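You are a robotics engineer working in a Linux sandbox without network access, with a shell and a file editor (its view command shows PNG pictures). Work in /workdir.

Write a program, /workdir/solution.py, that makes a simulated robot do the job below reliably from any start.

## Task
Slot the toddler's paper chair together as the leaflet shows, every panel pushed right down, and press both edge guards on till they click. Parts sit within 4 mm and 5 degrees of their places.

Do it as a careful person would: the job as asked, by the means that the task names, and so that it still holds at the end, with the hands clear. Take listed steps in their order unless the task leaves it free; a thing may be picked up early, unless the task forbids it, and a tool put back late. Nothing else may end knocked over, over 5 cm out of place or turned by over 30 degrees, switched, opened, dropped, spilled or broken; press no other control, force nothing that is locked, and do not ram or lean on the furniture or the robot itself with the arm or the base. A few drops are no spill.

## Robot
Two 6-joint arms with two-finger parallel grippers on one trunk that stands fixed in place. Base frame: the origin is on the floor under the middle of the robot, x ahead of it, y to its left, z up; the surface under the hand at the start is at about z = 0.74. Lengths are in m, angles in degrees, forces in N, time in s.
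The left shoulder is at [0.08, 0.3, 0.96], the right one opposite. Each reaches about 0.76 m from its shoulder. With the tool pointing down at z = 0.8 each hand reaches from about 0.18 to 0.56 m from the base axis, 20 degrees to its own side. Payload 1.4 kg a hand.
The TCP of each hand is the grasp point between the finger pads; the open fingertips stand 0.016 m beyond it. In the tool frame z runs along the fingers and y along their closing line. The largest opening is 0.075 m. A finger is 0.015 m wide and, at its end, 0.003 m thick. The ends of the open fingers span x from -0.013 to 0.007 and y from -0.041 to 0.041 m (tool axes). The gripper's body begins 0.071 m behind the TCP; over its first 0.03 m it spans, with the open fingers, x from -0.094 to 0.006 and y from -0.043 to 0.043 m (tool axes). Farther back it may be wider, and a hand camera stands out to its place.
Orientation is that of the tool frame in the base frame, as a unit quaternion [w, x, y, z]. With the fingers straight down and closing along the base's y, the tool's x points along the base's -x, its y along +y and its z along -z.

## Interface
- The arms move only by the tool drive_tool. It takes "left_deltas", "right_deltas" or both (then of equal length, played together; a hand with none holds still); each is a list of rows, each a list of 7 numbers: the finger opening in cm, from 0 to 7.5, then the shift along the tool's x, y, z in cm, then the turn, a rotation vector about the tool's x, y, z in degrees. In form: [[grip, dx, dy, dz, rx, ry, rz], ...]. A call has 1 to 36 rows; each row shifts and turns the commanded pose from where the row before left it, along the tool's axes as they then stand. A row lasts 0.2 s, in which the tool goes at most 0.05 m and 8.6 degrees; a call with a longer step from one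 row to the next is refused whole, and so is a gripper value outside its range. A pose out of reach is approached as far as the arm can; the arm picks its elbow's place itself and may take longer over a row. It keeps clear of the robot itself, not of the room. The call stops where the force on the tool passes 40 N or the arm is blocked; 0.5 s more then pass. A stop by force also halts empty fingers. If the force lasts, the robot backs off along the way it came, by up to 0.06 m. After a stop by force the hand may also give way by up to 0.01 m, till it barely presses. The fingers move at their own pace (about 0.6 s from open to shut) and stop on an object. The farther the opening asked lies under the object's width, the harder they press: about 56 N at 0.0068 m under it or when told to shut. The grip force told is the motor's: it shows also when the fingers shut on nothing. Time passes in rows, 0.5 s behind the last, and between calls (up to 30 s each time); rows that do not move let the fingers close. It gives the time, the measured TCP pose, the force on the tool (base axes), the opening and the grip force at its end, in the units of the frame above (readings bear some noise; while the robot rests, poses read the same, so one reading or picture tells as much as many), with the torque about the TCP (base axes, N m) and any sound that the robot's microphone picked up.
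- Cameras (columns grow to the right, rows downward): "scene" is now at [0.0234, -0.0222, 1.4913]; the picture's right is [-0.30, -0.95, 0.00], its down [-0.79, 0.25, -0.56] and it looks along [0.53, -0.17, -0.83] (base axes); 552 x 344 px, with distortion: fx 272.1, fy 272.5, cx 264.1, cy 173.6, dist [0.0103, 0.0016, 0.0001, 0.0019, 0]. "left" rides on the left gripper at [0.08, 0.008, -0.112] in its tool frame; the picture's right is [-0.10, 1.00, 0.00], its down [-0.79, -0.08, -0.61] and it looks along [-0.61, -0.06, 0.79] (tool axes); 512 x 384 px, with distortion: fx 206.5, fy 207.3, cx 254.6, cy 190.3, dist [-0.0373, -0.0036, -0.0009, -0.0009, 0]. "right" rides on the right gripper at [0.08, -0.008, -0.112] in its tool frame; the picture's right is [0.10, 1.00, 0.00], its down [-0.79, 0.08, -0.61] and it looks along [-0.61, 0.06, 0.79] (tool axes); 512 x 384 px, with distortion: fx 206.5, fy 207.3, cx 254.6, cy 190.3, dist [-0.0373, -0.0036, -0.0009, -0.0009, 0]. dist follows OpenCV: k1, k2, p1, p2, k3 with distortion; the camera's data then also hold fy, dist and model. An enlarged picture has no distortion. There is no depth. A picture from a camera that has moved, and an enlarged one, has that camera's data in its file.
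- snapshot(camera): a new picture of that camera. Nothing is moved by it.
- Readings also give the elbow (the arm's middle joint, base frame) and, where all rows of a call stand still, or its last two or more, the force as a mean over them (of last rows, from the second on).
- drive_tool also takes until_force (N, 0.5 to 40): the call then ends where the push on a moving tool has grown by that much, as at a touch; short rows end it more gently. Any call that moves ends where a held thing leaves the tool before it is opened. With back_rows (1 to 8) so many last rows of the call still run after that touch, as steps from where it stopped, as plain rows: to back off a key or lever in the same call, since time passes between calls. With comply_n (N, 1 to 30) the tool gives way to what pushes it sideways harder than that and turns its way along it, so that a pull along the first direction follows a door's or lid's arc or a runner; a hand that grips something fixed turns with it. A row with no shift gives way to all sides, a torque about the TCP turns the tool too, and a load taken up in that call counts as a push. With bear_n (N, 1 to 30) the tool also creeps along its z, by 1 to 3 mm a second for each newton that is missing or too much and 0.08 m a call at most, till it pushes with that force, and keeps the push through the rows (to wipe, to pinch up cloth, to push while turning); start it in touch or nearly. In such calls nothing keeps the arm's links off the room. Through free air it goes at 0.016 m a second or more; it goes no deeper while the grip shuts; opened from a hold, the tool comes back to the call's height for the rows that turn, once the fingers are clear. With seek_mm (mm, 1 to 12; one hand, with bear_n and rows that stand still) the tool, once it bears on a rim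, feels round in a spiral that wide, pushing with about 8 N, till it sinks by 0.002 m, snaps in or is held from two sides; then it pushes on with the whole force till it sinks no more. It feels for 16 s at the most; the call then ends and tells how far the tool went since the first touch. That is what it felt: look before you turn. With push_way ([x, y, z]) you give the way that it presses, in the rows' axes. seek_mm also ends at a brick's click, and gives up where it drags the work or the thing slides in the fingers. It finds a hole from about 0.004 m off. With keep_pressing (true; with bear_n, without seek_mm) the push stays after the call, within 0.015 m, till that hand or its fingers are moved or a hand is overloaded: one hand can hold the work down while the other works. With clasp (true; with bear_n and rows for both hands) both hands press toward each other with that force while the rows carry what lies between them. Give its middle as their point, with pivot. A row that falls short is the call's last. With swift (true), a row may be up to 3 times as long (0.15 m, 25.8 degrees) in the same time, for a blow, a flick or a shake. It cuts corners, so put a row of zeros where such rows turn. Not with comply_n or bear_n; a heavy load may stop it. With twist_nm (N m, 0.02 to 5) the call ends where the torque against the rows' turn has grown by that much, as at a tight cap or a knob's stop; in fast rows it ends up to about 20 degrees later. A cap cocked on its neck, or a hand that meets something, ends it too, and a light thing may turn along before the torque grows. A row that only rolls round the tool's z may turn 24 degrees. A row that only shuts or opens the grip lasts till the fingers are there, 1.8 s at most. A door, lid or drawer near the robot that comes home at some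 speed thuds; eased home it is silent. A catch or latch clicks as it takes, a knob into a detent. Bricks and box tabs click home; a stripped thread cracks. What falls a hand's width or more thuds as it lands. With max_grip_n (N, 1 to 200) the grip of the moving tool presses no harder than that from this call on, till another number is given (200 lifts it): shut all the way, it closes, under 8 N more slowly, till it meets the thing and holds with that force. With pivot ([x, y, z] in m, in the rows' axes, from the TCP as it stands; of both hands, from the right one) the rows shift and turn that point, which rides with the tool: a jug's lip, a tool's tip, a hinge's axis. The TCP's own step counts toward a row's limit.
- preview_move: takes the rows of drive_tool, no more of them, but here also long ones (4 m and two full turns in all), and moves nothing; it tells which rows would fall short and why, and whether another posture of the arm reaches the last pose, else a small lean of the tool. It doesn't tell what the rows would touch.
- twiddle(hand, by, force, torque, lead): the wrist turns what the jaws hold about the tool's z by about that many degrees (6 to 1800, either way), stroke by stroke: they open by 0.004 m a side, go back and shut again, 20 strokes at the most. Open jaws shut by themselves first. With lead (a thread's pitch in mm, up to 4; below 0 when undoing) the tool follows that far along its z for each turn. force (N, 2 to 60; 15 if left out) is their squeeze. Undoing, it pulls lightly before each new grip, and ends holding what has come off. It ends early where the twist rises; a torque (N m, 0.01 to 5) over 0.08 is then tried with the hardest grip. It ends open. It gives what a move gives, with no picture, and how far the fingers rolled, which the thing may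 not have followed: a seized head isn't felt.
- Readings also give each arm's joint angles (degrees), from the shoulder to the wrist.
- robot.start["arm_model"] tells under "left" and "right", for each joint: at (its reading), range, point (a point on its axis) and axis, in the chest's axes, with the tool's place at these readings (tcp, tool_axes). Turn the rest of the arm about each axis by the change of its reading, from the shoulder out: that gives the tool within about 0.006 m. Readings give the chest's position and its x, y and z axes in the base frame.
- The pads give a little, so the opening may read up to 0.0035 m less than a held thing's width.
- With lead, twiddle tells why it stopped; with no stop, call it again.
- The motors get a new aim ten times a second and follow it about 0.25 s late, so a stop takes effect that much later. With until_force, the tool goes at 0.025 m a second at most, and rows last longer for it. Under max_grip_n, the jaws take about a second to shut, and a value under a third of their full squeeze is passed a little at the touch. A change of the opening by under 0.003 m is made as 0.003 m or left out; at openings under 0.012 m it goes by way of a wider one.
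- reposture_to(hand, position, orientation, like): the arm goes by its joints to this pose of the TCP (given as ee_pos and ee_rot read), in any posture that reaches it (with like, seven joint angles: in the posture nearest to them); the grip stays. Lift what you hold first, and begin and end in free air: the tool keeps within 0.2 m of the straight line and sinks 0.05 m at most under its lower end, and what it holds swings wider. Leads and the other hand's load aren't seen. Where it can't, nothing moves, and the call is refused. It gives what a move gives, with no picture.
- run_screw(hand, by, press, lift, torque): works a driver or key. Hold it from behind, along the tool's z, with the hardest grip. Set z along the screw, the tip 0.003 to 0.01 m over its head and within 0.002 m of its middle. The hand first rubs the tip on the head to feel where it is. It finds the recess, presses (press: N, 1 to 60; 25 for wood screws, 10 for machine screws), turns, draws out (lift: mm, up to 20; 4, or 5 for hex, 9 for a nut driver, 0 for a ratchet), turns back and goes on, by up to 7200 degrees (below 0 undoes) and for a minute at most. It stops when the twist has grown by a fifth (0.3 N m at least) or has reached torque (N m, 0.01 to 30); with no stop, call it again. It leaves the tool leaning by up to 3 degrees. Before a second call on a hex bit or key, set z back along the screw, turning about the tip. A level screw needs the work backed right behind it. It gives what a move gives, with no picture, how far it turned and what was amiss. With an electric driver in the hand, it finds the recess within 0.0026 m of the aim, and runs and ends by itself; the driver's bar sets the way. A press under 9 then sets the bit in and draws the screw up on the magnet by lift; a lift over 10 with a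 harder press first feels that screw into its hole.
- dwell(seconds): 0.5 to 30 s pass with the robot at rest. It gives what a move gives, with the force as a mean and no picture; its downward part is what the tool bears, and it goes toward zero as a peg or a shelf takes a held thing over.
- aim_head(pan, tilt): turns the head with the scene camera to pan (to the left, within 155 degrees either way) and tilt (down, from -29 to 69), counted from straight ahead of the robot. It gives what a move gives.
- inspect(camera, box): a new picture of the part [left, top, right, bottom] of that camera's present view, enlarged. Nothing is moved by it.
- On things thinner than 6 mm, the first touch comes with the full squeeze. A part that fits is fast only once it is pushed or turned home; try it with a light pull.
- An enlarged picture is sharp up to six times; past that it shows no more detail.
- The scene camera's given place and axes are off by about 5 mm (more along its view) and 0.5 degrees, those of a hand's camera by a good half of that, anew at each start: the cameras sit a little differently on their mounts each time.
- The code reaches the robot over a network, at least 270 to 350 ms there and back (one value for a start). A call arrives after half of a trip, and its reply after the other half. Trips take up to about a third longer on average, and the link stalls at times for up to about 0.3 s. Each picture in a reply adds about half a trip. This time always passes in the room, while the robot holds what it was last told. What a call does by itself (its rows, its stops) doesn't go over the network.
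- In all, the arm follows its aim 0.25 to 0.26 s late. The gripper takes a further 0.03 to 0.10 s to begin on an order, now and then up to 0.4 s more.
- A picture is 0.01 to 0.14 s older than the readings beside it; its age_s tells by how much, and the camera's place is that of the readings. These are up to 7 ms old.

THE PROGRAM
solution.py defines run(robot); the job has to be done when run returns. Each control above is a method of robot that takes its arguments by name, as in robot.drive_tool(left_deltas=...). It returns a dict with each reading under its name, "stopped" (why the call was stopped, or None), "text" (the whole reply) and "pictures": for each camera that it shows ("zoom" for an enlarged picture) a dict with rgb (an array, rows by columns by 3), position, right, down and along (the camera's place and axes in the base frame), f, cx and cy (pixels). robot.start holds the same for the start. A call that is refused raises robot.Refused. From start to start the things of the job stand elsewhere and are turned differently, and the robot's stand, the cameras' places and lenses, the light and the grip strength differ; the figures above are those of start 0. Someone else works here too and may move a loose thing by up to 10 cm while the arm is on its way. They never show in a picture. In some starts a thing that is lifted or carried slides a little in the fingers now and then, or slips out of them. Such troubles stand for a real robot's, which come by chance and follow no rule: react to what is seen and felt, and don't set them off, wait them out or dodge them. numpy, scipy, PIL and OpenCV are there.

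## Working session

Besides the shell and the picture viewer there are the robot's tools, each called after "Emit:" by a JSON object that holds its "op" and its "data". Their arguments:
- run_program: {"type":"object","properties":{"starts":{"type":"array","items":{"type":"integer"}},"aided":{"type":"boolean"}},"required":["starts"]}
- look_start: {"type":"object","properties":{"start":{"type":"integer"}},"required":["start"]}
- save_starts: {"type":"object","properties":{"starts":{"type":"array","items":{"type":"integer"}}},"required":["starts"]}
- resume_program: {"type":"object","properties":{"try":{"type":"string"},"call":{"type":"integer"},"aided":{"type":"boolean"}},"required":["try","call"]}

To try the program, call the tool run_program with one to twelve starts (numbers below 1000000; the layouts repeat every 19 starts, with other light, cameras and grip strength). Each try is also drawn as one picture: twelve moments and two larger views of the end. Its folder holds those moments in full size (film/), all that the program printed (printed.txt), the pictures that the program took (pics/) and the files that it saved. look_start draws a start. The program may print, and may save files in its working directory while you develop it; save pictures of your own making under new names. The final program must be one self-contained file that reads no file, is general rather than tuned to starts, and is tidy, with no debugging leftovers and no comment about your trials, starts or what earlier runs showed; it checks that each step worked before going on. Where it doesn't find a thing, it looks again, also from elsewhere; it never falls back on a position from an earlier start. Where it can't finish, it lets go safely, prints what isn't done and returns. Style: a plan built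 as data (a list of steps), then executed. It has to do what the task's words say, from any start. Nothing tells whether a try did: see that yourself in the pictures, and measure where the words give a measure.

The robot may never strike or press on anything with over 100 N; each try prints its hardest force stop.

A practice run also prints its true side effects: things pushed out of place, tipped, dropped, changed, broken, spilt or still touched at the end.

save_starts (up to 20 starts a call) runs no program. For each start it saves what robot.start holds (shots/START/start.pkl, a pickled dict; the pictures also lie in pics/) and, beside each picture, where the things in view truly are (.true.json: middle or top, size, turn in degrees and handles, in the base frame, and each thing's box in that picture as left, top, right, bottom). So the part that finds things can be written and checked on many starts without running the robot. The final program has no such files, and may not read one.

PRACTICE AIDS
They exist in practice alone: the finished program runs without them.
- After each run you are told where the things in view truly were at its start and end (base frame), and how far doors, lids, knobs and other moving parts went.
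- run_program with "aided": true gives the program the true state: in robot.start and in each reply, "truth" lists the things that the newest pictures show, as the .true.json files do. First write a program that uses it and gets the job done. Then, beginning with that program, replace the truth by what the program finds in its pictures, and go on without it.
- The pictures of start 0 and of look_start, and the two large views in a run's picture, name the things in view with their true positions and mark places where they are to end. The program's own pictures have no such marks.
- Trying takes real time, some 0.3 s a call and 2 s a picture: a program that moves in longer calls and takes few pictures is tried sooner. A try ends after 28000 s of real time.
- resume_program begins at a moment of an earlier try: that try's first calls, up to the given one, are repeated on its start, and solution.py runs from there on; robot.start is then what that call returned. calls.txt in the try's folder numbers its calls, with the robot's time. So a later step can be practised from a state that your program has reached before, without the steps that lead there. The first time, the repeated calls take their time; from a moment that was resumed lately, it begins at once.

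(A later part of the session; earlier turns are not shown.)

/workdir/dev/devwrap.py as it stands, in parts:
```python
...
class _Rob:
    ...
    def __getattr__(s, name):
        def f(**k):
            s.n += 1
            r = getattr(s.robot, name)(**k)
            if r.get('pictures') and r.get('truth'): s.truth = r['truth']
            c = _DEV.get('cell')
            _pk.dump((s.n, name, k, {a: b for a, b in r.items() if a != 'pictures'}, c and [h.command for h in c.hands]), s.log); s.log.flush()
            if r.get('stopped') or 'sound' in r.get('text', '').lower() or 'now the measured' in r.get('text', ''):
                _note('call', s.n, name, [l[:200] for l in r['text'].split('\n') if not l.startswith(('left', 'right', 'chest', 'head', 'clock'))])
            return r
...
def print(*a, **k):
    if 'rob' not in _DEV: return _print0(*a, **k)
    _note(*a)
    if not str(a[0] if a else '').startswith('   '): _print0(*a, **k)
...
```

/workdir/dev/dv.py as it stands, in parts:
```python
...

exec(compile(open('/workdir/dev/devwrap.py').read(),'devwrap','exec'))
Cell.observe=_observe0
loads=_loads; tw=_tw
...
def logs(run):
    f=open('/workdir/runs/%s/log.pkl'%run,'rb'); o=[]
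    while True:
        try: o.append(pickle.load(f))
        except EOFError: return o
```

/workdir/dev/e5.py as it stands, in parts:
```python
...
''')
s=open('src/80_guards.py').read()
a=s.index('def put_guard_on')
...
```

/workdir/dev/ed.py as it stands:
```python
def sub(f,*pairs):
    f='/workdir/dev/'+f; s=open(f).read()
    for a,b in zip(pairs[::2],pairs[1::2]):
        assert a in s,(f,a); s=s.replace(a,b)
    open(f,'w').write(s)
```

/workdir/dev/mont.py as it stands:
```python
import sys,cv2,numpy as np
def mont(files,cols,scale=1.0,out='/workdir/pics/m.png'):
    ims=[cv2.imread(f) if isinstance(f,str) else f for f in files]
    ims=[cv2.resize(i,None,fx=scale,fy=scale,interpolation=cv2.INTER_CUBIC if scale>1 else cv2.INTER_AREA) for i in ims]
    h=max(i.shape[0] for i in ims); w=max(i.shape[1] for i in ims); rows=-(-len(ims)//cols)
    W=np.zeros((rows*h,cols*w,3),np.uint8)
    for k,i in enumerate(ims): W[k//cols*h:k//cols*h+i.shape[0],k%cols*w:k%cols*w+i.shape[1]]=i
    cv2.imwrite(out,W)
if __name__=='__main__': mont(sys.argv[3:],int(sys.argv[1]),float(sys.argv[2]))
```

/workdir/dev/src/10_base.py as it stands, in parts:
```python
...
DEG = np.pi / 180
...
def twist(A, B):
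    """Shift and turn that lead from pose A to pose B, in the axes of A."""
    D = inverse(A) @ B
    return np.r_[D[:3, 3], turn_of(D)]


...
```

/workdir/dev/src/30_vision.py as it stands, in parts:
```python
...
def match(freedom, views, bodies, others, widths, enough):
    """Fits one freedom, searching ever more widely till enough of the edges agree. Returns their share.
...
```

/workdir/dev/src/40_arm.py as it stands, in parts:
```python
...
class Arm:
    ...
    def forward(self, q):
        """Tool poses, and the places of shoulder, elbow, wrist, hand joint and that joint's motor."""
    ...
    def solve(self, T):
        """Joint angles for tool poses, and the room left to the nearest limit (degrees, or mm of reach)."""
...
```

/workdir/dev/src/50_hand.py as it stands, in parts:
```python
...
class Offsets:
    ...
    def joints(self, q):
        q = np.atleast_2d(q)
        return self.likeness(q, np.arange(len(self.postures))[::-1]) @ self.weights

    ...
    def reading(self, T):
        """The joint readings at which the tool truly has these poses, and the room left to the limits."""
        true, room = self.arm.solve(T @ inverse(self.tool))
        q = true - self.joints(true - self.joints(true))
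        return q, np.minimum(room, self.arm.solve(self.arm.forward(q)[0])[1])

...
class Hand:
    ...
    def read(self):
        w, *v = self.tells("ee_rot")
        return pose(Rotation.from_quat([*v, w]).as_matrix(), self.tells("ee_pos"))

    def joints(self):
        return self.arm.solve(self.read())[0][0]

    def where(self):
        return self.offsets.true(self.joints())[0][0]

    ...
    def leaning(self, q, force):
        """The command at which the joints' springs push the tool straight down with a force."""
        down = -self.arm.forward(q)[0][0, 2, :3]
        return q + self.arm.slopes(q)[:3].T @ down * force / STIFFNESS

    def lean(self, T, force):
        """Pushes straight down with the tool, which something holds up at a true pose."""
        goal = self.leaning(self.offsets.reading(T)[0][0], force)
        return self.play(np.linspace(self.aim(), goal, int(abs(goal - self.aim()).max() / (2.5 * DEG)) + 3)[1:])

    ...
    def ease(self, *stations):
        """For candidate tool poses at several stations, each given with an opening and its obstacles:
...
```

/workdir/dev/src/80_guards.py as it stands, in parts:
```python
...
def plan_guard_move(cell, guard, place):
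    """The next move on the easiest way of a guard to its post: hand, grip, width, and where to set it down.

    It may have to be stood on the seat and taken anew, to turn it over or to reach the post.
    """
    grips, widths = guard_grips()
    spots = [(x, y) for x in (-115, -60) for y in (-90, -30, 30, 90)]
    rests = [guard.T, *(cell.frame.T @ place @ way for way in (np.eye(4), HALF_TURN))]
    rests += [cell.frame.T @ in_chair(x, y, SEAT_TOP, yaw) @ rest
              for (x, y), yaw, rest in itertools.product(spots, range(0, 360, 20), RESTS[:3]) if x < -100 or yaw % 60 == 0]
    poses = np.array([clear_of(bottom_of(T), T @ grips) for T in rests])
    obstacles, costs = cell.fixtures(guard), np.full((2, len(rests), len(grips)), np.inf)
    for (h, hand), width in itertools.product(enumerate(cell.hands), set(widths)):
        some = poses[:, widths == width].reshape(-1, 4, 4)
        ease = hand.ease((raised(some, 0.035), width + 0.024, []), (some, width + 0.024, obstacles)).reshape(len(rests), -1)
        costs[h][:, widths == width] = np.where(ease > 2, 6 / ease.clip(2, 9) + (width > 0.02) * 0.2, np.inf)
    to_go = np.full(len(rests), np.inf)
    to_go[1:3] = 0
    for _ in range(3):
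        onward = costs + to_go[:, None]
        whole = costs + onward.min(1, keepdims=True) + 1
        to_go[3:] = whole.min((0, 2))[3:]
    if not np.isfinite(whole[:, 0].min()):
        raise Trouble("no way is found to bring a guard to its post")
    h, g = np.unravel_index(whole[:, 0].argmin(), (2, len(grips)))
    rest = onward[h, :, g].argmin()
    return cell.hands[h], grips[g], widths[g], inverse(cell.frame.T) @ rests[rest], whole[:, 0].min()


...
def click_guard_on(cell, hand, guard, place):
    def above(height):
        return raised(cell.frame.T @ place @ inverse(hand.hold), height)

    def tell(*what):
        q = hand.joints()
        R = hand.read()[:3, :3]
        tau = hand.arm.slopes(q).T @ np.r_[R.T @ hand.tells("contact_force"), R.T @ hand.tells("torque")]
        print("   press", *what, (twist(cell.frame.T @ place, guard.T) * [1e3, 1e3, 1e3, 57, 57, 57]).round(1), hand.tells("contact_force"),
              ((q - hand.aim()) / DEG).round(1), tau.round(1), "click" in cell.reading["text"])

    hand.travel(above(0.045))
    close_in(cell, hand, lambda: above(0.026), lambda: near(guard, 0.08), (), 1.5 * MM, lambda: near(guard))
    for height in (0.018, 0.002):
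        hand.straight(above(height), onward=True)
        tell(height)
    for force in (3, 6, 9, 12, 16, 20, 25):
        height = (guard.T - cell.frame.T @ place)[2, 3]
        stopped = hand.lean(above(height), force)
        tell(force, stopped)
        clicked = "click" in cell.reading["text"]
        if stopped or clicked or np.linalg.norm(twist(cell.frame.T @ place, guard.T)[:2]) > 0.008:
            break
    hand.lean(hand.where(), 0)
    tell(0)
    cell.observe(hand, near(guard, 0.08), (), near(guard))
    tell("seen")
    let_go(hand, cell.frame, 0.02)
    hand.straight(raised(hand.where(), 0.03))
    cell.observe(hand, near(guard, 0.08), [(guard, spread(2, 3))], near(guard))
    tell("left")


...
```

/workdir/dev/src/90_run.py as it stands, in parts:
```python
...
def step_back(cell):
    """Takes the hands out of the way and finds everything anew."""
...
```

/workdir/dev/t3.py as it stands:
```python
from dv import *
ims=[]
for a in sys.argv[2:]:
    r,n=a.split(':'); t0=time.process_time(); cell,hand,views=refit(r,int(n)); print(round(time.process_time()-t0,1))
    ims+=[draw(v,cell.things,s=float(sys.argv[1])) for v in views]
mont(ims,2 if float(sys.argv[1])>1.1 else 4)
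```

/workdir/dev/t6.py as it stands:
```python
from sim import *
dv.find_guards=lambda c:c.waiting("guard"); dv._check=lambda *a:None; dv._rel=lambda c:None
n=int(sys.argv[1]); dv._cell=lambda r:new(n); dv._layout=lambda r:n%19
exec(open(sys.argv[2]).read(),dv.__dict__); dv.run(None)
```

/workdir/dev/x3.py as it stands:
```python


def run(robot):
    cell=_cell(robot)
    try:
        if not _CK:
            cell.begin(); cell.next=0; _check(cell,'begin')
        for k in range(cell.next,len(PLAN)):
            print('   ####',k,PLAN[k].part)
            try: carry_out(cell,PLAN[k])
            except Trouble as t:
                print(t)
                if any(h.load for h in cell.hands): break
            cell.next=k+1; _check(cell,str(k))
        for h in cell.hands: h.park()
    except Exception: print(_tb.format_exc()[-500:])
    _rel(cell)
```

Emit:
{"op": "run_program", "data": {"starts": [1,5,9,13], "aided": true}}

```text
start 1: the program ran to its end; ended at 165 s after 86 calls; force stops 0; side effects: tc frame is still touched; picture: runs/012_start1/film.png
truly, at the start (base frame, m): toddler chair frame middle [0.572, -0.097, 0.912], turned -111.0 degrees; slotted cross bar middle [0.54, 0.154, 0.794], turned -3.0 degrees; slotted cross bar middle [0.538, 0.12, 0.794], turned -3.0 degrees; seat rib middle [0.586, 0.254, 0.784], turned -3.0 degrees; seat rib middle [0.584, 0.22, 0.784], turned -3.0 degrees; seat rib middle [0.582, 0.186, 0.784], turned -3.0 degrees; back slat middle [0.55, 0.324, 0.775], turned -3.0 degrees; back slat middle [0.548, 0.29, 0.775], turned -3.0 degrees; back slat middle [0.552, 0.358, 0.775], turned -3.0 degrees; seat channel middle [0.548, -0.308, 0.771], turned 2.0 degrees; seat channel middle [0.564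, -0.415, 0.775], turned -1.0 degrees; seat channel middle [0.563, -0.487, 0.775], turned -1.0 degrees; seat channel middle [0.562, -0.559, 0.775], turned -1.0 degrees; edge guard middle [0.426, 0.259, 0.757], turned -93.0 degrees; edge guard middle [0.423, 0.211, 0.757], turned -93.0 degrees; panel stand middle [0.545, 0.239, 0.752], turned -93.0 degrees
truly, at the end (base frame, m): toddler chair frame middle [0.424, -0.08, 0.915], turned -80.0 degrees; slotted cross bar middle [0.54, 0.154, 0.794], turned -3.0 degrees; slotted cross bar middle [0.538, 0.12, 0.794], turned -3.0 degrees; seat rib middle [0.586, 0.254, 0.784], turned -3.0 degrees; seat rib middle [0.584, 0.22, 0.784], turned -3.0 degrees; seat rib middle [0.582, 0.186, 0.784], turned -3.0 degrees; back slat middle [0.55, 0.324, 0.775], turned -3.0 degrees; back slat middle [0.548, 0.29, 0.775], turned -3.0 degrees; back slat middle [0.552, 0.358, 0.775], turned -3.0 degrees; seat channel middle [0.548, -0.308, 0.771], turned 2.0 degrees; seat channel middle [0.564, -0.415, 0.775], turned -1.0 degrees; seat channel middle [0.563, -0.487, 0.775], turned -1.0 degrees; seat channel middle [0.562, -0.559, 0.775], turned -1.0 degrees; edge guard middle [0.426, 0.259, 0.757], turned -93.0 degrees; edge guard middle [0.423, 0.211, 0.757], turned -93.0 degrees; panel stand middle [0.545, 0.239, 0.752], turned -93.0 degrees

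start 5: the program ran to its end; ended at 120 s after 66 calls; force stops 0; side effects: none; picture: runs/012_start5/film.png
truly, at the start (base frame, m): toddler chair frame middle [0.481, 0.047, 0.912], turned -91.0 degrees; slotted cross bar middle [0.474, 0.299, 0.794], turned -14.0 degrees; slotted cross bar middle [0.466, 0.266, 0.794], turned -14.0 degrees; seat rib middle [0.537, 0.388, 0.784], turned -14.0 degrees; seat rib middle [0.529, 0.355, 0.784], turned -14.0 degrees; seat rib middle [0.521, 0.322, 0.784], turned -14.0 degrees; back slat middle [0.514, 0.464, 0.775], turned -14.0 degrees; back slat middle [0.506, 0.431, 0.775], turned -14.0 degrees; back slat middle [0.522, 0.497, 0.775], turned -14.0 degrees; seat channel middle [0.479, -0.132, 0.771], turned 5.0 degrees; seat channel middle [0.49, -0.249, 0.775], turned 0.0 degrees; seat channel middle [0.49, -0.321, 0.775], turned 0.0 degrees; seat channel middle [0.475, -0.438, 0.774], turned -22.0 degrees; edge guard middle [0.361, 0.424, 0.755], turned -159.0 degrees; edge guard middle [0.369, 0.375, 0.757], turned -104.0 degrees; seat board middle [0.49, -0.285, 0.744], turned -90.0 degrees
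truly, at the end (base frame, m): toddler chair frame middle [0.452, 0.064, 0.912], turned -88.0 degrees; slotted cross bar middle [0.474, 0.299, 0.794], turned -14.0 degrees; slotted cross bar middle [0.466, 0.266, 0.794], turned -14.0 degrees; seat rib middle [0.537, 0.388, 0.784], turned -14.0 degrees; seat rib middle [0.529, 0.355, 0.784], turned -14.0 degrees; seat rib middle [0.521, 0.322, 0.784], turned -14.0 degrees; back slat middle [0.514, 0.464, 0.775], turned -14.0 degrees; back slat middle [0.506, 0.431, 0.775], turned -14.0 degrees; back slat middle [0.522, 0.497, 0.775], turned -14.0 degrees; seat channel middle [0.479, -0.132, 0.771], turned 5.0 degrees; seat channel middle [0.49, -0.249, 0.775], turned 0.0 degrees; seat channel middle [0.49, -0.321, 0.775], turned 0.0 degrees; seat channel middle [0.475, -0.438, 0.774], turned -22.0 degrees; edge guard middle [0.361, 0.424, 0.755], turned -159.0 degrees; edge guard middle [0.369, 0.375, 0.757], turned -104.0 degrees; panel stand middle [0.494, 0.381, 0.752], turned -104.0 degrees

start 9: the program ran to its end; ended at 164 s after 82 calls; force stops 0; side effects: none; picture: runs/012_start9/film.png
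truly, at the start (base frame, m): toddler chair frame middle [0.566, -0.082, 0.912], turned -89.0 degrees; slotted cross bar middle [0.528, 0.141, 0.794], turned 2.0 degrees; slotted cross bar middle [0.528, 0.107, 0.794], turned 2.0 degrees; seat rib middle [0.565, 0.244, 0.784], turned 2.0 degrees; seat rib middle [0.566, 0.21, 0.784], turned 2.0 degrees; seat rib middle [0.567, 0.176, 0.784], turned 2.0 degrees; back slat middle [0.523, 0.311, 0.775], turned 2.0 degrees; back slat middle [0.524, 0.277, 0.775], turned 2.0 degrees; back slat middle [0.522, 0.345, 0.775], turned 2.0 degrees; seat channel middle [0.569, -0.341, 0.775], turned -9.0 degrees; seat channel middle [0.558, -0.412, 0.775], turned -9.0 degrees; seat channel middle [0.547, -0.483, 0.775], turned -9.0 degrees; seat channel middle [0.536, -0.554, 0.775], turned -9.0 degrees; edge guard middle [0.405, 0.235, 0.757], turned -88.0 degrees; edge guard middle [0.394, 0.184, 0.755], turned -128.0 degrees; panel stand middle [0.525, 0.226, 0.752], turned -88.0 degrees
truly, at the end (base frame, m): toddler chair frame middle [0.393, -0.079, 0.912], turned -91.0 degrees; slotted cross bar middle [0.528, 0.141, 0.794], turned 2.0 degrees; slotted cross bar middle [0.528, 0.107, 0.794], turned 2.0 degrees; seat rib middle [0.565, 0.244, 0.784], turned 2.0 degrees; seat rib middle [0.566, 0.21, 0.784], turned 2.0 degrees; seat rib middle [0.567, 0.176, 0.784], turned 2.0 degrees; back slat middle [0.523, 0.311, 0.775], turned 2.0 degrees; back slat middle [0.524, 0.277, 0.775], turned 2.0 degrees; back slat middle [0.522, 0.345, 0.775], turned 2.0 degrees; seat channel middle [0.569, -0.341, 0.775], turned -9.0 degrees; seat channel middle [0.558, -0.412, 0.775], turned -9.0 degrees; seat channel middle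 [0.547, -0.483, 0.775], turned -9.0 degrees; seat channel middle [0.536, -0.554, 0.775], turned -9.0 degrees; edge guard middle [0.405, 0.235, 0.757], turned -88.0 degrees; edge guard middle [0.394, 0.184, 0.755], turned -128.0 degrees; panel stand middle [0.525, 0.226, 0.752], turned -88.0 degrees

start 13: the program ran to its end; ended at 109 s after 63 calls; force stops 1, the hardest at 40 N; side effects: none; picture: runs/012_start13/film.png
truly, at the start (base frame, m): toddler chair frame middle [0.48, 0.081, 0.912], turned -99.0 degrees; slotted cross bar middle [0.501, 0.329, 0.794], turned -6.0 degrees; slotted cross bar middle [0.497, 0.295, 0.794], turned -6.0 degrees; seat rib middle [0.551, 0.426, 0.784], turned -6.0 degrees; seat rib middle [0.548, 0.392, 0.784], turned -6.0 degrees; seat rib middle [0.544, 0.359, 0.784], turned -6.0 degrees; back slat middle [0.519, 0.498, 0.775], turned -6.0 degrees; back slat middle [0.515, 0.464, 0.775], turned -6.0 degrees; back slat middle [0.523, 0.532, 0.775], turned -6.0 degrees; seat channel middle [0.504, -0.143, 0.775], turned -6.0 degrees; seat channel middle [0.496, -0.215, 0.775], turned -6.0 degrees; seat channel middle [0.489, -0.286, 0.775], turned -6.0 degrees; seat channel middle [0.452, -0.359, 0.775], turned -8.0 degrees; edge guard middle [0.392, 0.44, 0.757], turned -96.0 degrees; edge guard middle [0.361, 0.391, 0.755], turned 119.0 degrees; seat board middle [0.492, -0.25, 0.744], turned -96.0 degrees
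truly, at the end (base frame, m): toddler chair frame middle [0.43, 0.094, 0.912], turned -96.0 degrees; slotted cross bar middle [0.501, 0.329, 0.794], turned -6.0 degrees; slotted cross bar middle [0.497, 0.295, 0.794], turned -6.0 degrees; seat rib middle [0.551, 0.426, 0.784], turned -6.0 degrees; seat rib middle [0.548, 0.392, 0.784], turned -6.0 degrees; seat rib middle [0.544, 0.359, 0.784], turned -6.0 degrees; back slat middle [0.519, 0.498, 0.775], turned -6.0 degrees; back slat middle [0.515, 0.464, 0.775], turned -6.0 degrees; back slat middle [0.523, 0.532, 0.775], turned -6.0 degrees; seat channel middle [0.504, -0.143, 0.775], turned -6.0 degrees; seat channel middle [0.496, -0.215, 0.775], turned -6.0 degrees; seat channel middle [0.489, -0.286, 0.775], turned -6.0 degrees; seat channel middle [0.452, -0.359, 0.775], turned -8.0 degrees; seat board middle [0.492, -0.25, 0.744], turned -96.0 degrees
```

```bash
cd /workdir/runs; for s in 1 5 9 13; do echo == $s; cat 012_start$s/printed.txt | tail -3; grep -v "^obs" 012_start$s/notes.txt | cut -c1-190; done
```

```text
== 1
== checkpoint begin call 9 clock 4.7 09:19:23
   frame 2.5 [-135.  -30.   -0.   -0.    0.   28.]
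   dragged [ 8. -3.  0.  0. -0. -1.]
   frame 9.3 [-15.   0.   0.   0.   0.   4.]
   dragged [ 3. -1.  0. -0.  0. -0.]
   frame 10.0 False
   lean 0 0 None [-0.3  0.3  0. ] [-0. -0. -0.] [-0.1, 0.6, 1.1] [ 0.1  0.  -0.   0.1  0.   0.1] [ 0.26 -0.5  -0.52 -0.23 -0.08  0.03]
   lean 0 6 None [-1.   0.3 -1.3] [-0.   0.4 -0.2] [-0.2, -0.8, 7.2] [ 0.1 -1.7 -1.6 -4.   1.9  0.2] [-0.15 -2.98 -2.16 -0.83  0.5   0.01]
   lean 0 12 None [-2.6  0.4 -3.2] [-0.2  0.7 -0.7] [-0.4, 0.6, 13.0] [ 0.2 -3.3 -3.  -8.4  3.9  0.2] [ 0.37 -5.27 -4.21 -1.55  0.51  0.02]
   lean 0 18 out of reach [-2.6  0.4 -3.2] [-0.2  0.7 -0.7] [0.5, 0.4, 12.5] [0. 0. 0. 0. 0. 0.] [-0.   -5.22 -4.27 -1.67  0.72  0.  ]
   lean 0 26 out of reach [-2.6  0.4 -3.2] [-0.2  0.7 -0.7] [0.5, 0.6, 12.3] [0. 0. 0. 0. 0. 0.] [ 0.03 -5.2  -4.31 -1.72  0.71  0.05]
   lean 0 12 out of reach [-2.6  0.4 -3.2] [-0.2  0.7 -0.7] [0.1, 0.9, 11.8] [0. 0. 0. 0. 0. 0.] [ 0.29 -4.91 -4.09 -1.59  0.59 -0.02]
   lean 0 0 None [-1.9  0.  -3.3] [-0.1  0.5 -0.5] [0.2, 0.0, 11.5] [ 0.1  0.3  0.   0.3 -0.2  0. ] [-0.04 -4.84 -3.86 -1.54  0.73  0.02]
== 5
== checkpoint begin call 9 clock 4.8 09:19:28
   frame 8.8 [-30.  15.   0.   0.   0.   4.]
   dragged [ 1.  1.  0. -0. -0. -0.]
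   frame 10.0 False
   lean 0 0 None [-0.2  0.2 -0.2] [0. 0. 0.] [0.4, 0.6, 0.3] [ 0.  0. -0.  0.  0.  0.] [ 0.   -0.24 -0.29 -0.18  0.05  0.03]
   lean 0 6 None [-0.5 -0.1 -1.9] [ 0.   0.3 -0.4] [-0.4, -0.6, 5.3] [ 0.  -2.1 -1.7 -3.1  2.8 -0.1] [-0.   -2.88 -1.65 -0.38  0.48 -0.02]
   lean 0 12 None [-1.2 -1.  -3.9] [ 0.2  0.5 -0.7] [-1.0, 0.0, 10.9] [ 0.  -4.3 -3.3 -5.9  5.8  0.2] [ 0.48 -6.05 -3.68 -1.01  0.92  0.03]
call 57 drive_tool ['stops so far: 1', 'stopped in row 3 (right hand): the arm was blocked; the commanded pose is now the measured one']
   lean 0 18 stopped in row 3 (right hand): the arm was blocked; the commanded pose is now the measured one [-0.3  1.3 -0.3] [ 0.   0.  -0.2] [0.6, -0.5, -0.8] [ 0.   0.1 -0.2  0.3 -0.1  0. 
call 59 drive_tool ['stops so far: 2', 'stopped in row 7 (right hand): the arm was blocked; the commanded pose is now the measured one']
   lean 0 26 stopped in row 7 (right hand): the arm was blocked; the commanded pose is now the measured one [ 0.2  0.1 -1. ] [-0.6 -0.5 -0.1] [0.6, -1.4, 1.6] [-0.  -0.  -0.   0.1 -0.1  0. ]
   lean 0 12 None [-1.6 -1.5 -4.5] [ 0.   0.3 -1.1] [-0.1, 0.2, 11.1] [ 0.1 -4.7 -2.3 -7.   5.9 -0.5] [ 0.15 -6.2  -3.89 -1.14  1.07 -0.02]
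   lean 0 0 None [1.5 0.1 0.2] [ 0.5  0.  -0.1] [-0.4, 0.8, 1.3] [-0.1  0.7 -1.3  1.1  0.2  0.2] [ 0.46 -0.89 -0.7  -0.35  0.16  0.06]
== 9
== checkpoint begin call 9 clock 4.8 09:19:27
   frame 3.6 [-135.   -0.    0.   -0.   -0.    4.]
   dragged [ 8. -5.  0.  0.  0. -1.]
   frame 8.5 [-45.  -0.  -0.  -0.  -0.  -4.]
   dragged [ 6.  3.  0. -0. -0.  1.]
   frame 10.0 False
   lean 4 0 None [0.6 0.5 0.1] [-0.1  0.   0.1] [0.2, -0.3, 0.0] [-0.1  0.  -0.   0.  -0.  -0.1] [ 0.1  -0.11 -0.21 -0.15 -0.09  0.06]
   lean 4 6 out of reach [-0.4 -0.2 -1.4] [0.2 0.3 0.1] [-0.3, -0.3, 5.0] [-0. -0.  0. -0. -0. -0.] [ 0.2  -1.87 -1.69 -0.67  0.33  0.04]
   lean 4 12 out of reach [-0.7 -0.3 -1.3] [0.2 0.2 0.1] [1.0, -1.2, 4.1] [ 0.  0. -0.  0.  0.  0.] [ 0.03 -1.53 -1.76 -0.7   0.27  0.03]
   lean 4 18 out of reach [-0.7 -0.3 -1.3] [0.2 0.2 0.1] [0.0, -0.6, 4.6] [0. 0. 0. 0. 0. 0.] [ 0.18 -1.68 -1.62 -0.62  0.26  0.02]
   lean 4 26 out of reach [-0.7 -0.3 -1.3] [0.3 0.2 0.1] [1.2, -0.6, 4.5] [-0.  -0.1  0.1 -0.2 -0.1 -0. ] [-0.13 -1.72 -1.82 -0.75  0.31  0.06]
   lean 4 12 out of reach [-0.7 -0.3 -1.3] [0.3 0.2 0.1] [1.3, -0.4, 4.0] [0. 0. 0. 0. 0. 0.] [-0.24 -1.56 -1.64 -0.69  0.35  0.06]
   lean 4 0 None [-0.4 -0.1 -1.4] [0.2 0.3 0. ] [-0.2, 0.4, 4.2] [-0.1  0.1  0.1 -0.1 -0.3 -0. ] [-0.01 -1.58 -1.28 -0.5   0.37  0.02]
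== 13
== checkpoint begin call 9 clock 4.7 09:19:26
   frame 8.5 [-60.  -0.   0.   0.   0.   0.]
   dragged [ 7.  5.  0. -0. -0.  2.]
   frame 10.0 False
   lean 0 0 None [-1.  -0.8  0. ] [ 0.1 -0.  -0.1] [-0.4, -0.3, 0.2] [ 0.2 -0.   0.   0.   0.   0.2] [ 0.31 -0.13 -0.13 -0.08 -0.1  -0.02]
   lean 0 6 None [-2.2 -1.3 -1.6] [0.3 0.3 0.2] [2.1, -1.6, 5.4] [ 0.2 -1.7 -1.4 -4.1  2.   0.2] [-0.15 -2.45 -2.58 -1.11  0.3   0.05]
   lean 0 12 None [-4.  -1.4 -3.8] [0.5 0.8 0.8] [0.7, -0.9, 10.5] [ 0.4 -3.4 -2.7 -8.3  4.   0.1] [ 0.13 -4.5  -3.85 -1.55  0.59  0.02]
   lean 0 18 out of reach [-4.2 -1.  -4.9] [0.5 0.9 0.9] [0.1, -0.1, 14.5] [ 0.1  0.   0.  -0.1  0.1  0. ] [ 0.08 -6.14 -4.87 -1.92  0.94  0.01]
   lean 0 26 out of reach [-4.2 -1.  -4.9] [0.4 0.9 1. ] [1.2, -0.3, 13.5] [ 0.   0.1 -0.1  0.2  0.1  0. ] [-0.26 -5.73 -4.73 -1.87  0.95  0.02]
   lean 0 12 out of reach [-4.2 -0.9 -4.9] [0.4 0.9 1. ] [0.3, -0.6, 13.2] [-0. -0.  0. -0. -0. -0.] [ 0.13 -5.62 -4.6  -1.82  0.81  0.05]
   lean 0 0 None [-2.9  0.3 -4.8] [0.3 0.9 0.7] [0.1, -1.6, 12.6] [ 0.1  0.3  0.3  0.3 -0.7 -0.1] [ 0.51 -5.37 -4.6  -1.83  0.7  -0.  ]
call 62 drive_tool ['stops so far: 1, the hardest at 40 N', 'stopped in row 1 (left hand): the force on the tool passed its limit at 40 N (the readings are from after the stop); the commande
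```

```bash
cd /workdir/dev; python3 - <<'E'
from dv import *
for run,lo,hi in (('012_start1',74,80),('012_start5',55,59),('012_start13',52,56)):
    cell=loads(open('/workdir/runs/%s/ck_begin.pkl'%run,'rb').read())
    for n,name,k,r,cmd in logs(run):
        if lo<=n<=hi and name=='drive_tool':
            h=cell.hands['right_deltas' in k]; cell.reading.update(r); C=cmd['right_deltas' in k]
            print(run,n,len(k[h.side+'_deltas']),'q',(h.joints()/DEG).round(),'cmd',(h.arm.solve(C)[0][0]/DEG).round(),((C-h.read())[:3,3]*1e3).round(),[l for l in r['text'].split('\n') if not l.startswith(('left_','right_','chest','head','clock'))])
print(cell.left.arm.limits/DEG)
E
```

```text
012_start1 75 3 q [ 61.  19. 122.  -7. 132.  36.] cmd [ 61.  23. 125.   2. 128.  36.] [-32. -39. -59.] ["right joints allow a turn about the tool's z of: [0.0, -160.0]"]
012_start1 77 3 q [ 61.  19. 122.  -7. 132.  36.] cmd [ 61.  24. 126.   6. 126.  36.] [-51. -63. -84.] ["right hand out of reach, approached as far as the arm can: row 1 (row 1: the arm would meet the robot's body; short by 0.013 m and 3.0 degrees)", "right joints allow a turn about the tool's z of: [0.0, -160.0]"]
012_start1 79 9 q [ 61.  19. 122.  -7. 132.  36.] cmd [ 61.  27. 128.  12. 123.  36.] [ -79.  -98. -112.] ["right hand out of reach, approached as far as the arm can: row 1 (row 1: the arm would meet the robot's body; short by 0.019 m and 4.0 degrees)", "right joints allow a turn about the tool's z of: [0.0, -160.0]"]
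012_start5 55 3 q [ 66.  53.  62.  29. 141.  50.] cmd [ 66.  58.  65.  35. 135.  50.] [-29. -30. -75.] ["right joints allow a turn about the tool's z of: [60.0, -170.0]"]
012_start5 57 3 q [ 66.  53.  62.  29. 142.  50.] cmd [ 66.  60.  67.  39. 132.  50.] [ -48.  -53. -115.] ["right joints allow a turn about the tool's z of: [60.0, -170.0]", 'stops so far: 1', 'stopped in row 3 (right hand): the arm was blocked; the commanded pose is now the measured one']
012_start5 59 7 q [ 66.  52.  64.  26. 141.  49.] cmd [ 66.  63.  69.  43. 128.  50.] [ -73.  -84. -154.] ["right joints allow a turn about the tool's z of: [70.0, -170.0]", 'stops so far: 2', 'stopped in row 7 (right hand): the arm was blocked; the commanded pose is now the measured one']
012_start13 52 3 q [ 59.  20. 121.  -5. 133.  37.] cmd [ 59.  23. 123.   3. 129.  37.] [-31.  37. -58.] ["left joints allow a turn about the tool's z of: [160.0, -80.0]"]
012_start13 54 3 q [ 59.  20. 120.  -5. 133.  37.] cmd [ 59.  25. 125.   8. 127.  37.] [-51.  59. -82.] ["left hand out of reach, approached as far as the arm can: row 2 (row 2: the arm would meet the robot's body; short by 0.004 m and 1.0 degrees)", "left joints allow a turn about the tool's z of: [160.0, 0.0]"]
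012_start13 56 9 q [ 59.  20. 120.  -5. 133.  37.] cmd [ 59.  27. 127.  13. 124.  37.] [ -80.   91. -110.] ["left hand out of reach, approached as far as the arm can: row 1 (row 1: the arm would meet the robot's body; short by 0.019 m and 4.0 degrees)", "left joints allow a turn about the tool's z of: [160.0, 0.0]"]
[[-148.  173.]
 [ -88.  118.]
 [   2.  175.]
 [ -88.   88.]
 [   2.  178.]
 [-118.  118.]]
```

```bash
cd /workdir/dev
python3 - <<'E'
from ed import sub
sub('devwrap.py',"or 'sound' in r.get('text', '').lower() or","or any(w in r.get('text', '').lower() for w in ('sound', 'click', 'thud', 'leant', 'out of reach', 'slid', 'left the', 'heard')) or")
sub('src/80_guards.py',
'''    for force in (3, 6, 9, 12, 16, 20, 25):
        height = (guard.T - cell.frame.T @ place)[2, 3]
        stopped = hand.lean(above(height), force)
        tell(force, stopped)
        clicked = "click" in cell.reading["text"]
        if stopped or clicked or np.linalg.norm(twist(cell.frame.T @ place, guard.T)[:2]) > 0.008:
            break
    hand.lean(hand.where(), 0)
''','''    rest = above((guard.T - cell.frame.T @ place)[2, 3])
    for force in (3, 6, 9, 12, 15, 19, 24, 30):
        stopped = hand.lean(rest, force)
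        tell(force, stopped)
        clicked = "click" in cell.reading["text"]
        if clicked or np.linalg.norm(twist(cell.frame.T @ place, guard.T)[:2]) > 0.012:
            break
    hand.lean(rest, 0)
''')
s=open('src/80_guards.py').read()
s=s.replace('''        costs[h][:, widths == width] = np.where(ease > 2, 6 / ease.clip(2, 9) + (width > 0.02) * 0.2, np.inf)
''','''        costs[h][:, widths == width] = np.where(ease > 2, 6 / ease.clip(2, 9) + (width > 0.02) * 0.2, np.inf)
    for h, post, g in zip(*np.nonzero(np.isfinite(costs[:, 1:3]))):
        hand = cell.hands[h]
        q = hand.offsets.reading(poses[1 + post, g])[0][0]
        costs[h, 1 + post, g] += 25 * np.linalg.norm(twist(*hand.arm.forward([q, hand.leaning(q, 10)])[0])[:3])
''')
open('src/80_guards.py','w').write(s)
E
sed -i 's/            except Trouble as t:\n                print(t)/X/' x3.py
python3 - <<'E'
s=open('/workdir/dev/x3.py').read()
s=s.replace("                if any(h.load for h in cell.hands): break\n","                if any(h.load for h in cell.hands): break\n                step_back(cell)\n")
open('/workdir/dev/x3.py','w').write(s)
E
for n in 1 14; do (python3 t6.py $n x3.py 2>&1 | grep -v "lowered\|seated\|press\|loose\|####" | cut -c1-130 > /tmp/o$n) & done; wait; cat /tmp/o1 /tmp/o14
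```

```text
   frame 1.8 [-120.  -30.    0.    0.    0.   28.]
   dragged [0. 0. 0. 0. 0. 0.]
   frame 10.0 False
   grip 7 -30 45
   grip 12 -16 25
   grip 6 -25 60
   grip 12 -25 45
   grip 12 -25 25
   grip 12 0 15
   grip 12 0 25
   grip 12 0 30
   grip 9 0 40
   edge grip 12.0 [0. 0. 0.] [ 0.    0.94 -0.34]
   edge grip 12.0 [ 0.    -0.003  0.001] [ 0.    0.98 -0.17]
   edge grip 12.0 [ 0.    -0.003  0.001] [ 0.    0.98 -0.17]
   move left 0.013 [-0.17  0.   -0.98] [-0.115  0.09   0.168] -160 [0. 0. 1.] 6.9
   move right 0.013 [-0.77  0.   -0.64] [ 0.132 -0.12   0.338] 180 [0. 0. 1.] 4.6
   move left 0.013 [ 0.17  0.   -0.98] [-0.115  0.03   0.168] -60 [0. 0. 1.] 6.7
   move left 0.013 [ 0.87  0.   -0.5 ] [0.132 0.12  0.338] 0 [0. 0. 1.] 4.4
   frame 8.5 [-60.  15.   0.   0.   0.   0.]
   dragged [0. 0. 0. 0. 0. 0.]
   frame 10.0 False
   grip 11 -16 40
   grip 12 -16 15
   grip 12 -25 20
   grip 12 -25 15
   grip 12 -25 10
   grip 12 0 15
   grip 12 0 20
   grip 12 0 30
   grip 12 -15 40
   edge grip 12.0 [0. 0. 0.] [-0.16  0.93 -0.34]
   edge grip 12.0 [ 0.    -0.003  0.001] [ 0.    0.98 -0.17]
   edge grip 12.0 [ 0.    -0.003  0.001] [ 0.    0.98 -0.17]
   move left 0.036 [ 0.    0.98 -0.17] [-0.115 -0.09   0.168] -140 [0. 0. 1.] 7.2
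   move right 0.013 [-0.87  0.   -0.5 ] [ 0.132 -0.12   0.338] 180 [0. 0. 1.] 4.4
   move left 0.036 [ 0.    0.94 -0.34] [-0.115  0.03   0.168] 180 [0. 0. 1.] 6.9
   move left 0.013 [-0.77  0.   -0.64] [0.132 0.12  0.338] 180 [0. 0. 1.] 4.2
```

```bash
cd /workdir/runs; for r in 009* 010* 011*; do python3 - $r <<'E'
import sys,re
r=sys.argv[1]; n=0; o=[]
for l in open(r+'/notes.txt'):
    m=re.match(r'obs (\d+) (.) .*\| hold ([-\d. ]+)\|',l)
    if m and m[3].strip():
        v=list(map(float,m[3].split())); n+=1
        if max(map(abs,v[:3]))>2.2 or max(map(abs,v[3:]))>1.8: o.append(m[1]+m[2]+' '+m[3])
print(r,n,o)
E
done; for r in 009* 010* 011*; do grep -h "^[a-z ]*: " $r/notes.txt | sed "s/^/$r /"; done | sort | uniq -c
```

```text
009_start11 0 []
009_start12 0 []
009_start3 1 []
009_start8 0 []
010_start11 0 []
010_start14 10 ['50r 2.3 0.8 -1.0 0.1 -1.3 -0.6 ']
010_start6 0 []
010_start8 11 ['96l 3.0 0.8 1.1 0.4 2.0 0.2 ', '123l -0.0 0.7 2.3 0.1 0.5 0.1 ']
011_start20 6 ['93l 0.5 3.2 0.7 0.1 0.5 -0.4 ', '128l -0.1 3.2 -0.3 0.3 0.5 -0.4 ']
011_start24 9 []
011_start25 53 ['26l 0.8 -0.5 2.3 -0.1 0.7 0.0 ', '217r -4.7 3.0 2.3 -0.5 -0.1 -0.0 ', '245r 7.3 6.8 1.3 -0.4 3.2 1.9 ', '248r -10.8 0.4 -3.9 -2.8 -5.6 2.3 ', '254r 3.5 -5.3 2.5 -2.7 2.2 5.3 ', '298r -0.5 2.6 -1.0 -0.4 0.3 0.0 ', '349r 0.4 2.5 -0.5 -0.1 -0.1 -0.6 ', '475r -3.6 -1.2 -1.4 -0.1 -0.2 -0.2 ', '528r -8.2 -7.2 5.9 -0.7 -1.2 0.3 ', '531r 5.8 6.7 -6.2 0.6 -0.3 -0.0 ', '587r -4.1 -3.1 1.8 -0.5 0.3 0.0 ', '590r 2.1 3.0 -2.1 0.1 -0.9 0.7 ', '594r 2.7 -0.5 -1.0 -0.0 0.4 -0.1 ']
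011_start27 33 ['175r 2.6 -1.0 -2.8 -0.1 -0.4 0.1 ']
      1 011_start20     try: carry_out(cell,PLAN[k])
      2 011_start20 channel: the frame is not found
      1 011_start20 channel: the right arm was stopped on its way: out of reach
      3 011_start20 frame: the right arm was stopped on its way: out of reach
      3 011_start20 front bar: the front bar cannot be reached
      3 011_start20 rear bar: the left arm was stopped on its way: out of reach
      3 011_start20 right rib: the right rib cannot be reached
      5 011_start24 channel: the right arm was stopped on its way: out of reach
      1 011_start24 channel: the right hand's camera does not show what it should
      3 011_start24 front bar: the left arm was stopped on its way: out of reach
      3 011_start24 green slat: the left arm was stopped on its way: out of reach
      6 011_start24 guard: a guard is not found
      3 011_start24 left rib: the left arm was stopped on its way: out of reach
      3 011_start24 middle rib: the left arm was stopped on its way: out of reach
      3 011_start24 rear bar: the left arm was stopped on its way: out of reach
      1 011_start24 red slat: a channel is not found
      2 011_start24 red slat: the left arm was stopped on its way: out of reach
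      3 011_start24 right rib: the left arm was stopped on its way: out of reach
      1 011_start24 yellow slat: a channel is not found
      2 011_start24 yellow slat: the left arm was stopped on its way: out of reach
      2 011_start25 channel: the channel cannot be reached
      1 011_start25 channel: the channel is not where it was
      1 011_start25 channel: the right arm was stopped on its way: out of reach
      1 011_start25 channel: the right hand's camera does not show what it should
      3 011_start25 red slat: the red slat does not go into its slots
      3 011_start27 channel: the channel cannot be reached
      1 011_start27 green slat: the green slat does not go into its slots
      2 011_start27 green slat: the right hand's camera does not show what it should
```

```bash
cd /workdir/dev; grep "obs 2[345]" ../runs/011_start25/notes.txt | cut -c1-180; python3 t3.py 1 011_start25:245 011_start25:248 011_start25:254 011_start25:217
```

```text
obs 23 l hand 0.9 0.6 -0.4 0.2 0.2 0.2 | hold -0.1 -0.2 -0.1 -0.0 0.2 -0.0 | all 0.65/690 0.76/351 part 0.51/45 0.97/35 | fr 0.1 0.1 -
obs 233 r hand 0.1 0.9 0.0 0.2 -0.1 -0.0 | hold  | all 0.70/447 0.78/976 part 0.00/0 0.00/0 | fr -0.3 -0.1
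obs 236 r hand -0.9 -1.6 -2.0 -0.0 -1.1 -0.3 | hold  | all 0.89/462 0.82/582 part 0.88/58 0.89/37 | fr 0.4 0.0 -
obs 239 r hand 0.6 0.3 0.2 -0.1 -0.0 -0.2 | hold  | all 0.92/448 0.84/578 part 1.00/49 1.00/26 | fr 0.1 0.1 -
obs 245 r hand 0.2 -0.3 -0.8 0.1 -0.1 0.0 | hold 7.3 6.8 1.3 -0.4 3.2 1.9 | all 0.86/383 0.84/680 part 0.50/108 0.27/56 | fr 0.1 -0.1 
obs 248 r hand -0.6 0.6 0.9 -0.2 -0.1 0.2 | hold -10.8 0.4 -3.9 -2.8 -5.6 2.3 | all 0.75/327 0.73/780 part 0.56/106 0.50/118 | fr 0.0 -0.0 
obs 254 r hand 0.6 -0.4 -0.3 0.1 -0.1 -0.1 | hold 3.5 -5.3 2.5 -2.7 2.2 5.3 | all 0.72/338 0.74/801 part 0.74/108 0.91/123 | fr 0.0 -0.0 
011_start25 245 0.2 -0.3 -0.8 0.1 -0.1 0.0 [array([  0.86, 383.  ]), array([  0.84, 680.  ])]
0.9
011_start25 248 -0.6 0.6 0.9 -0.2 -0.1 0.2 [array([  0.75, 327.  ]), array([  0.73, 780.  ])]
0.9
011_start25 254 0.6 -0.4 -0.3 0.1 -0.1 -0.1 [array([  0.72, 338.  ]), array([  0.74, 801.  ])]
0.9
011_start25 217 -5.3 13.0 3.7 -0.4 0.5 0.2 [array([  0.87, 127.  ]), array([  0.75, 828.  ])]
0.8
```

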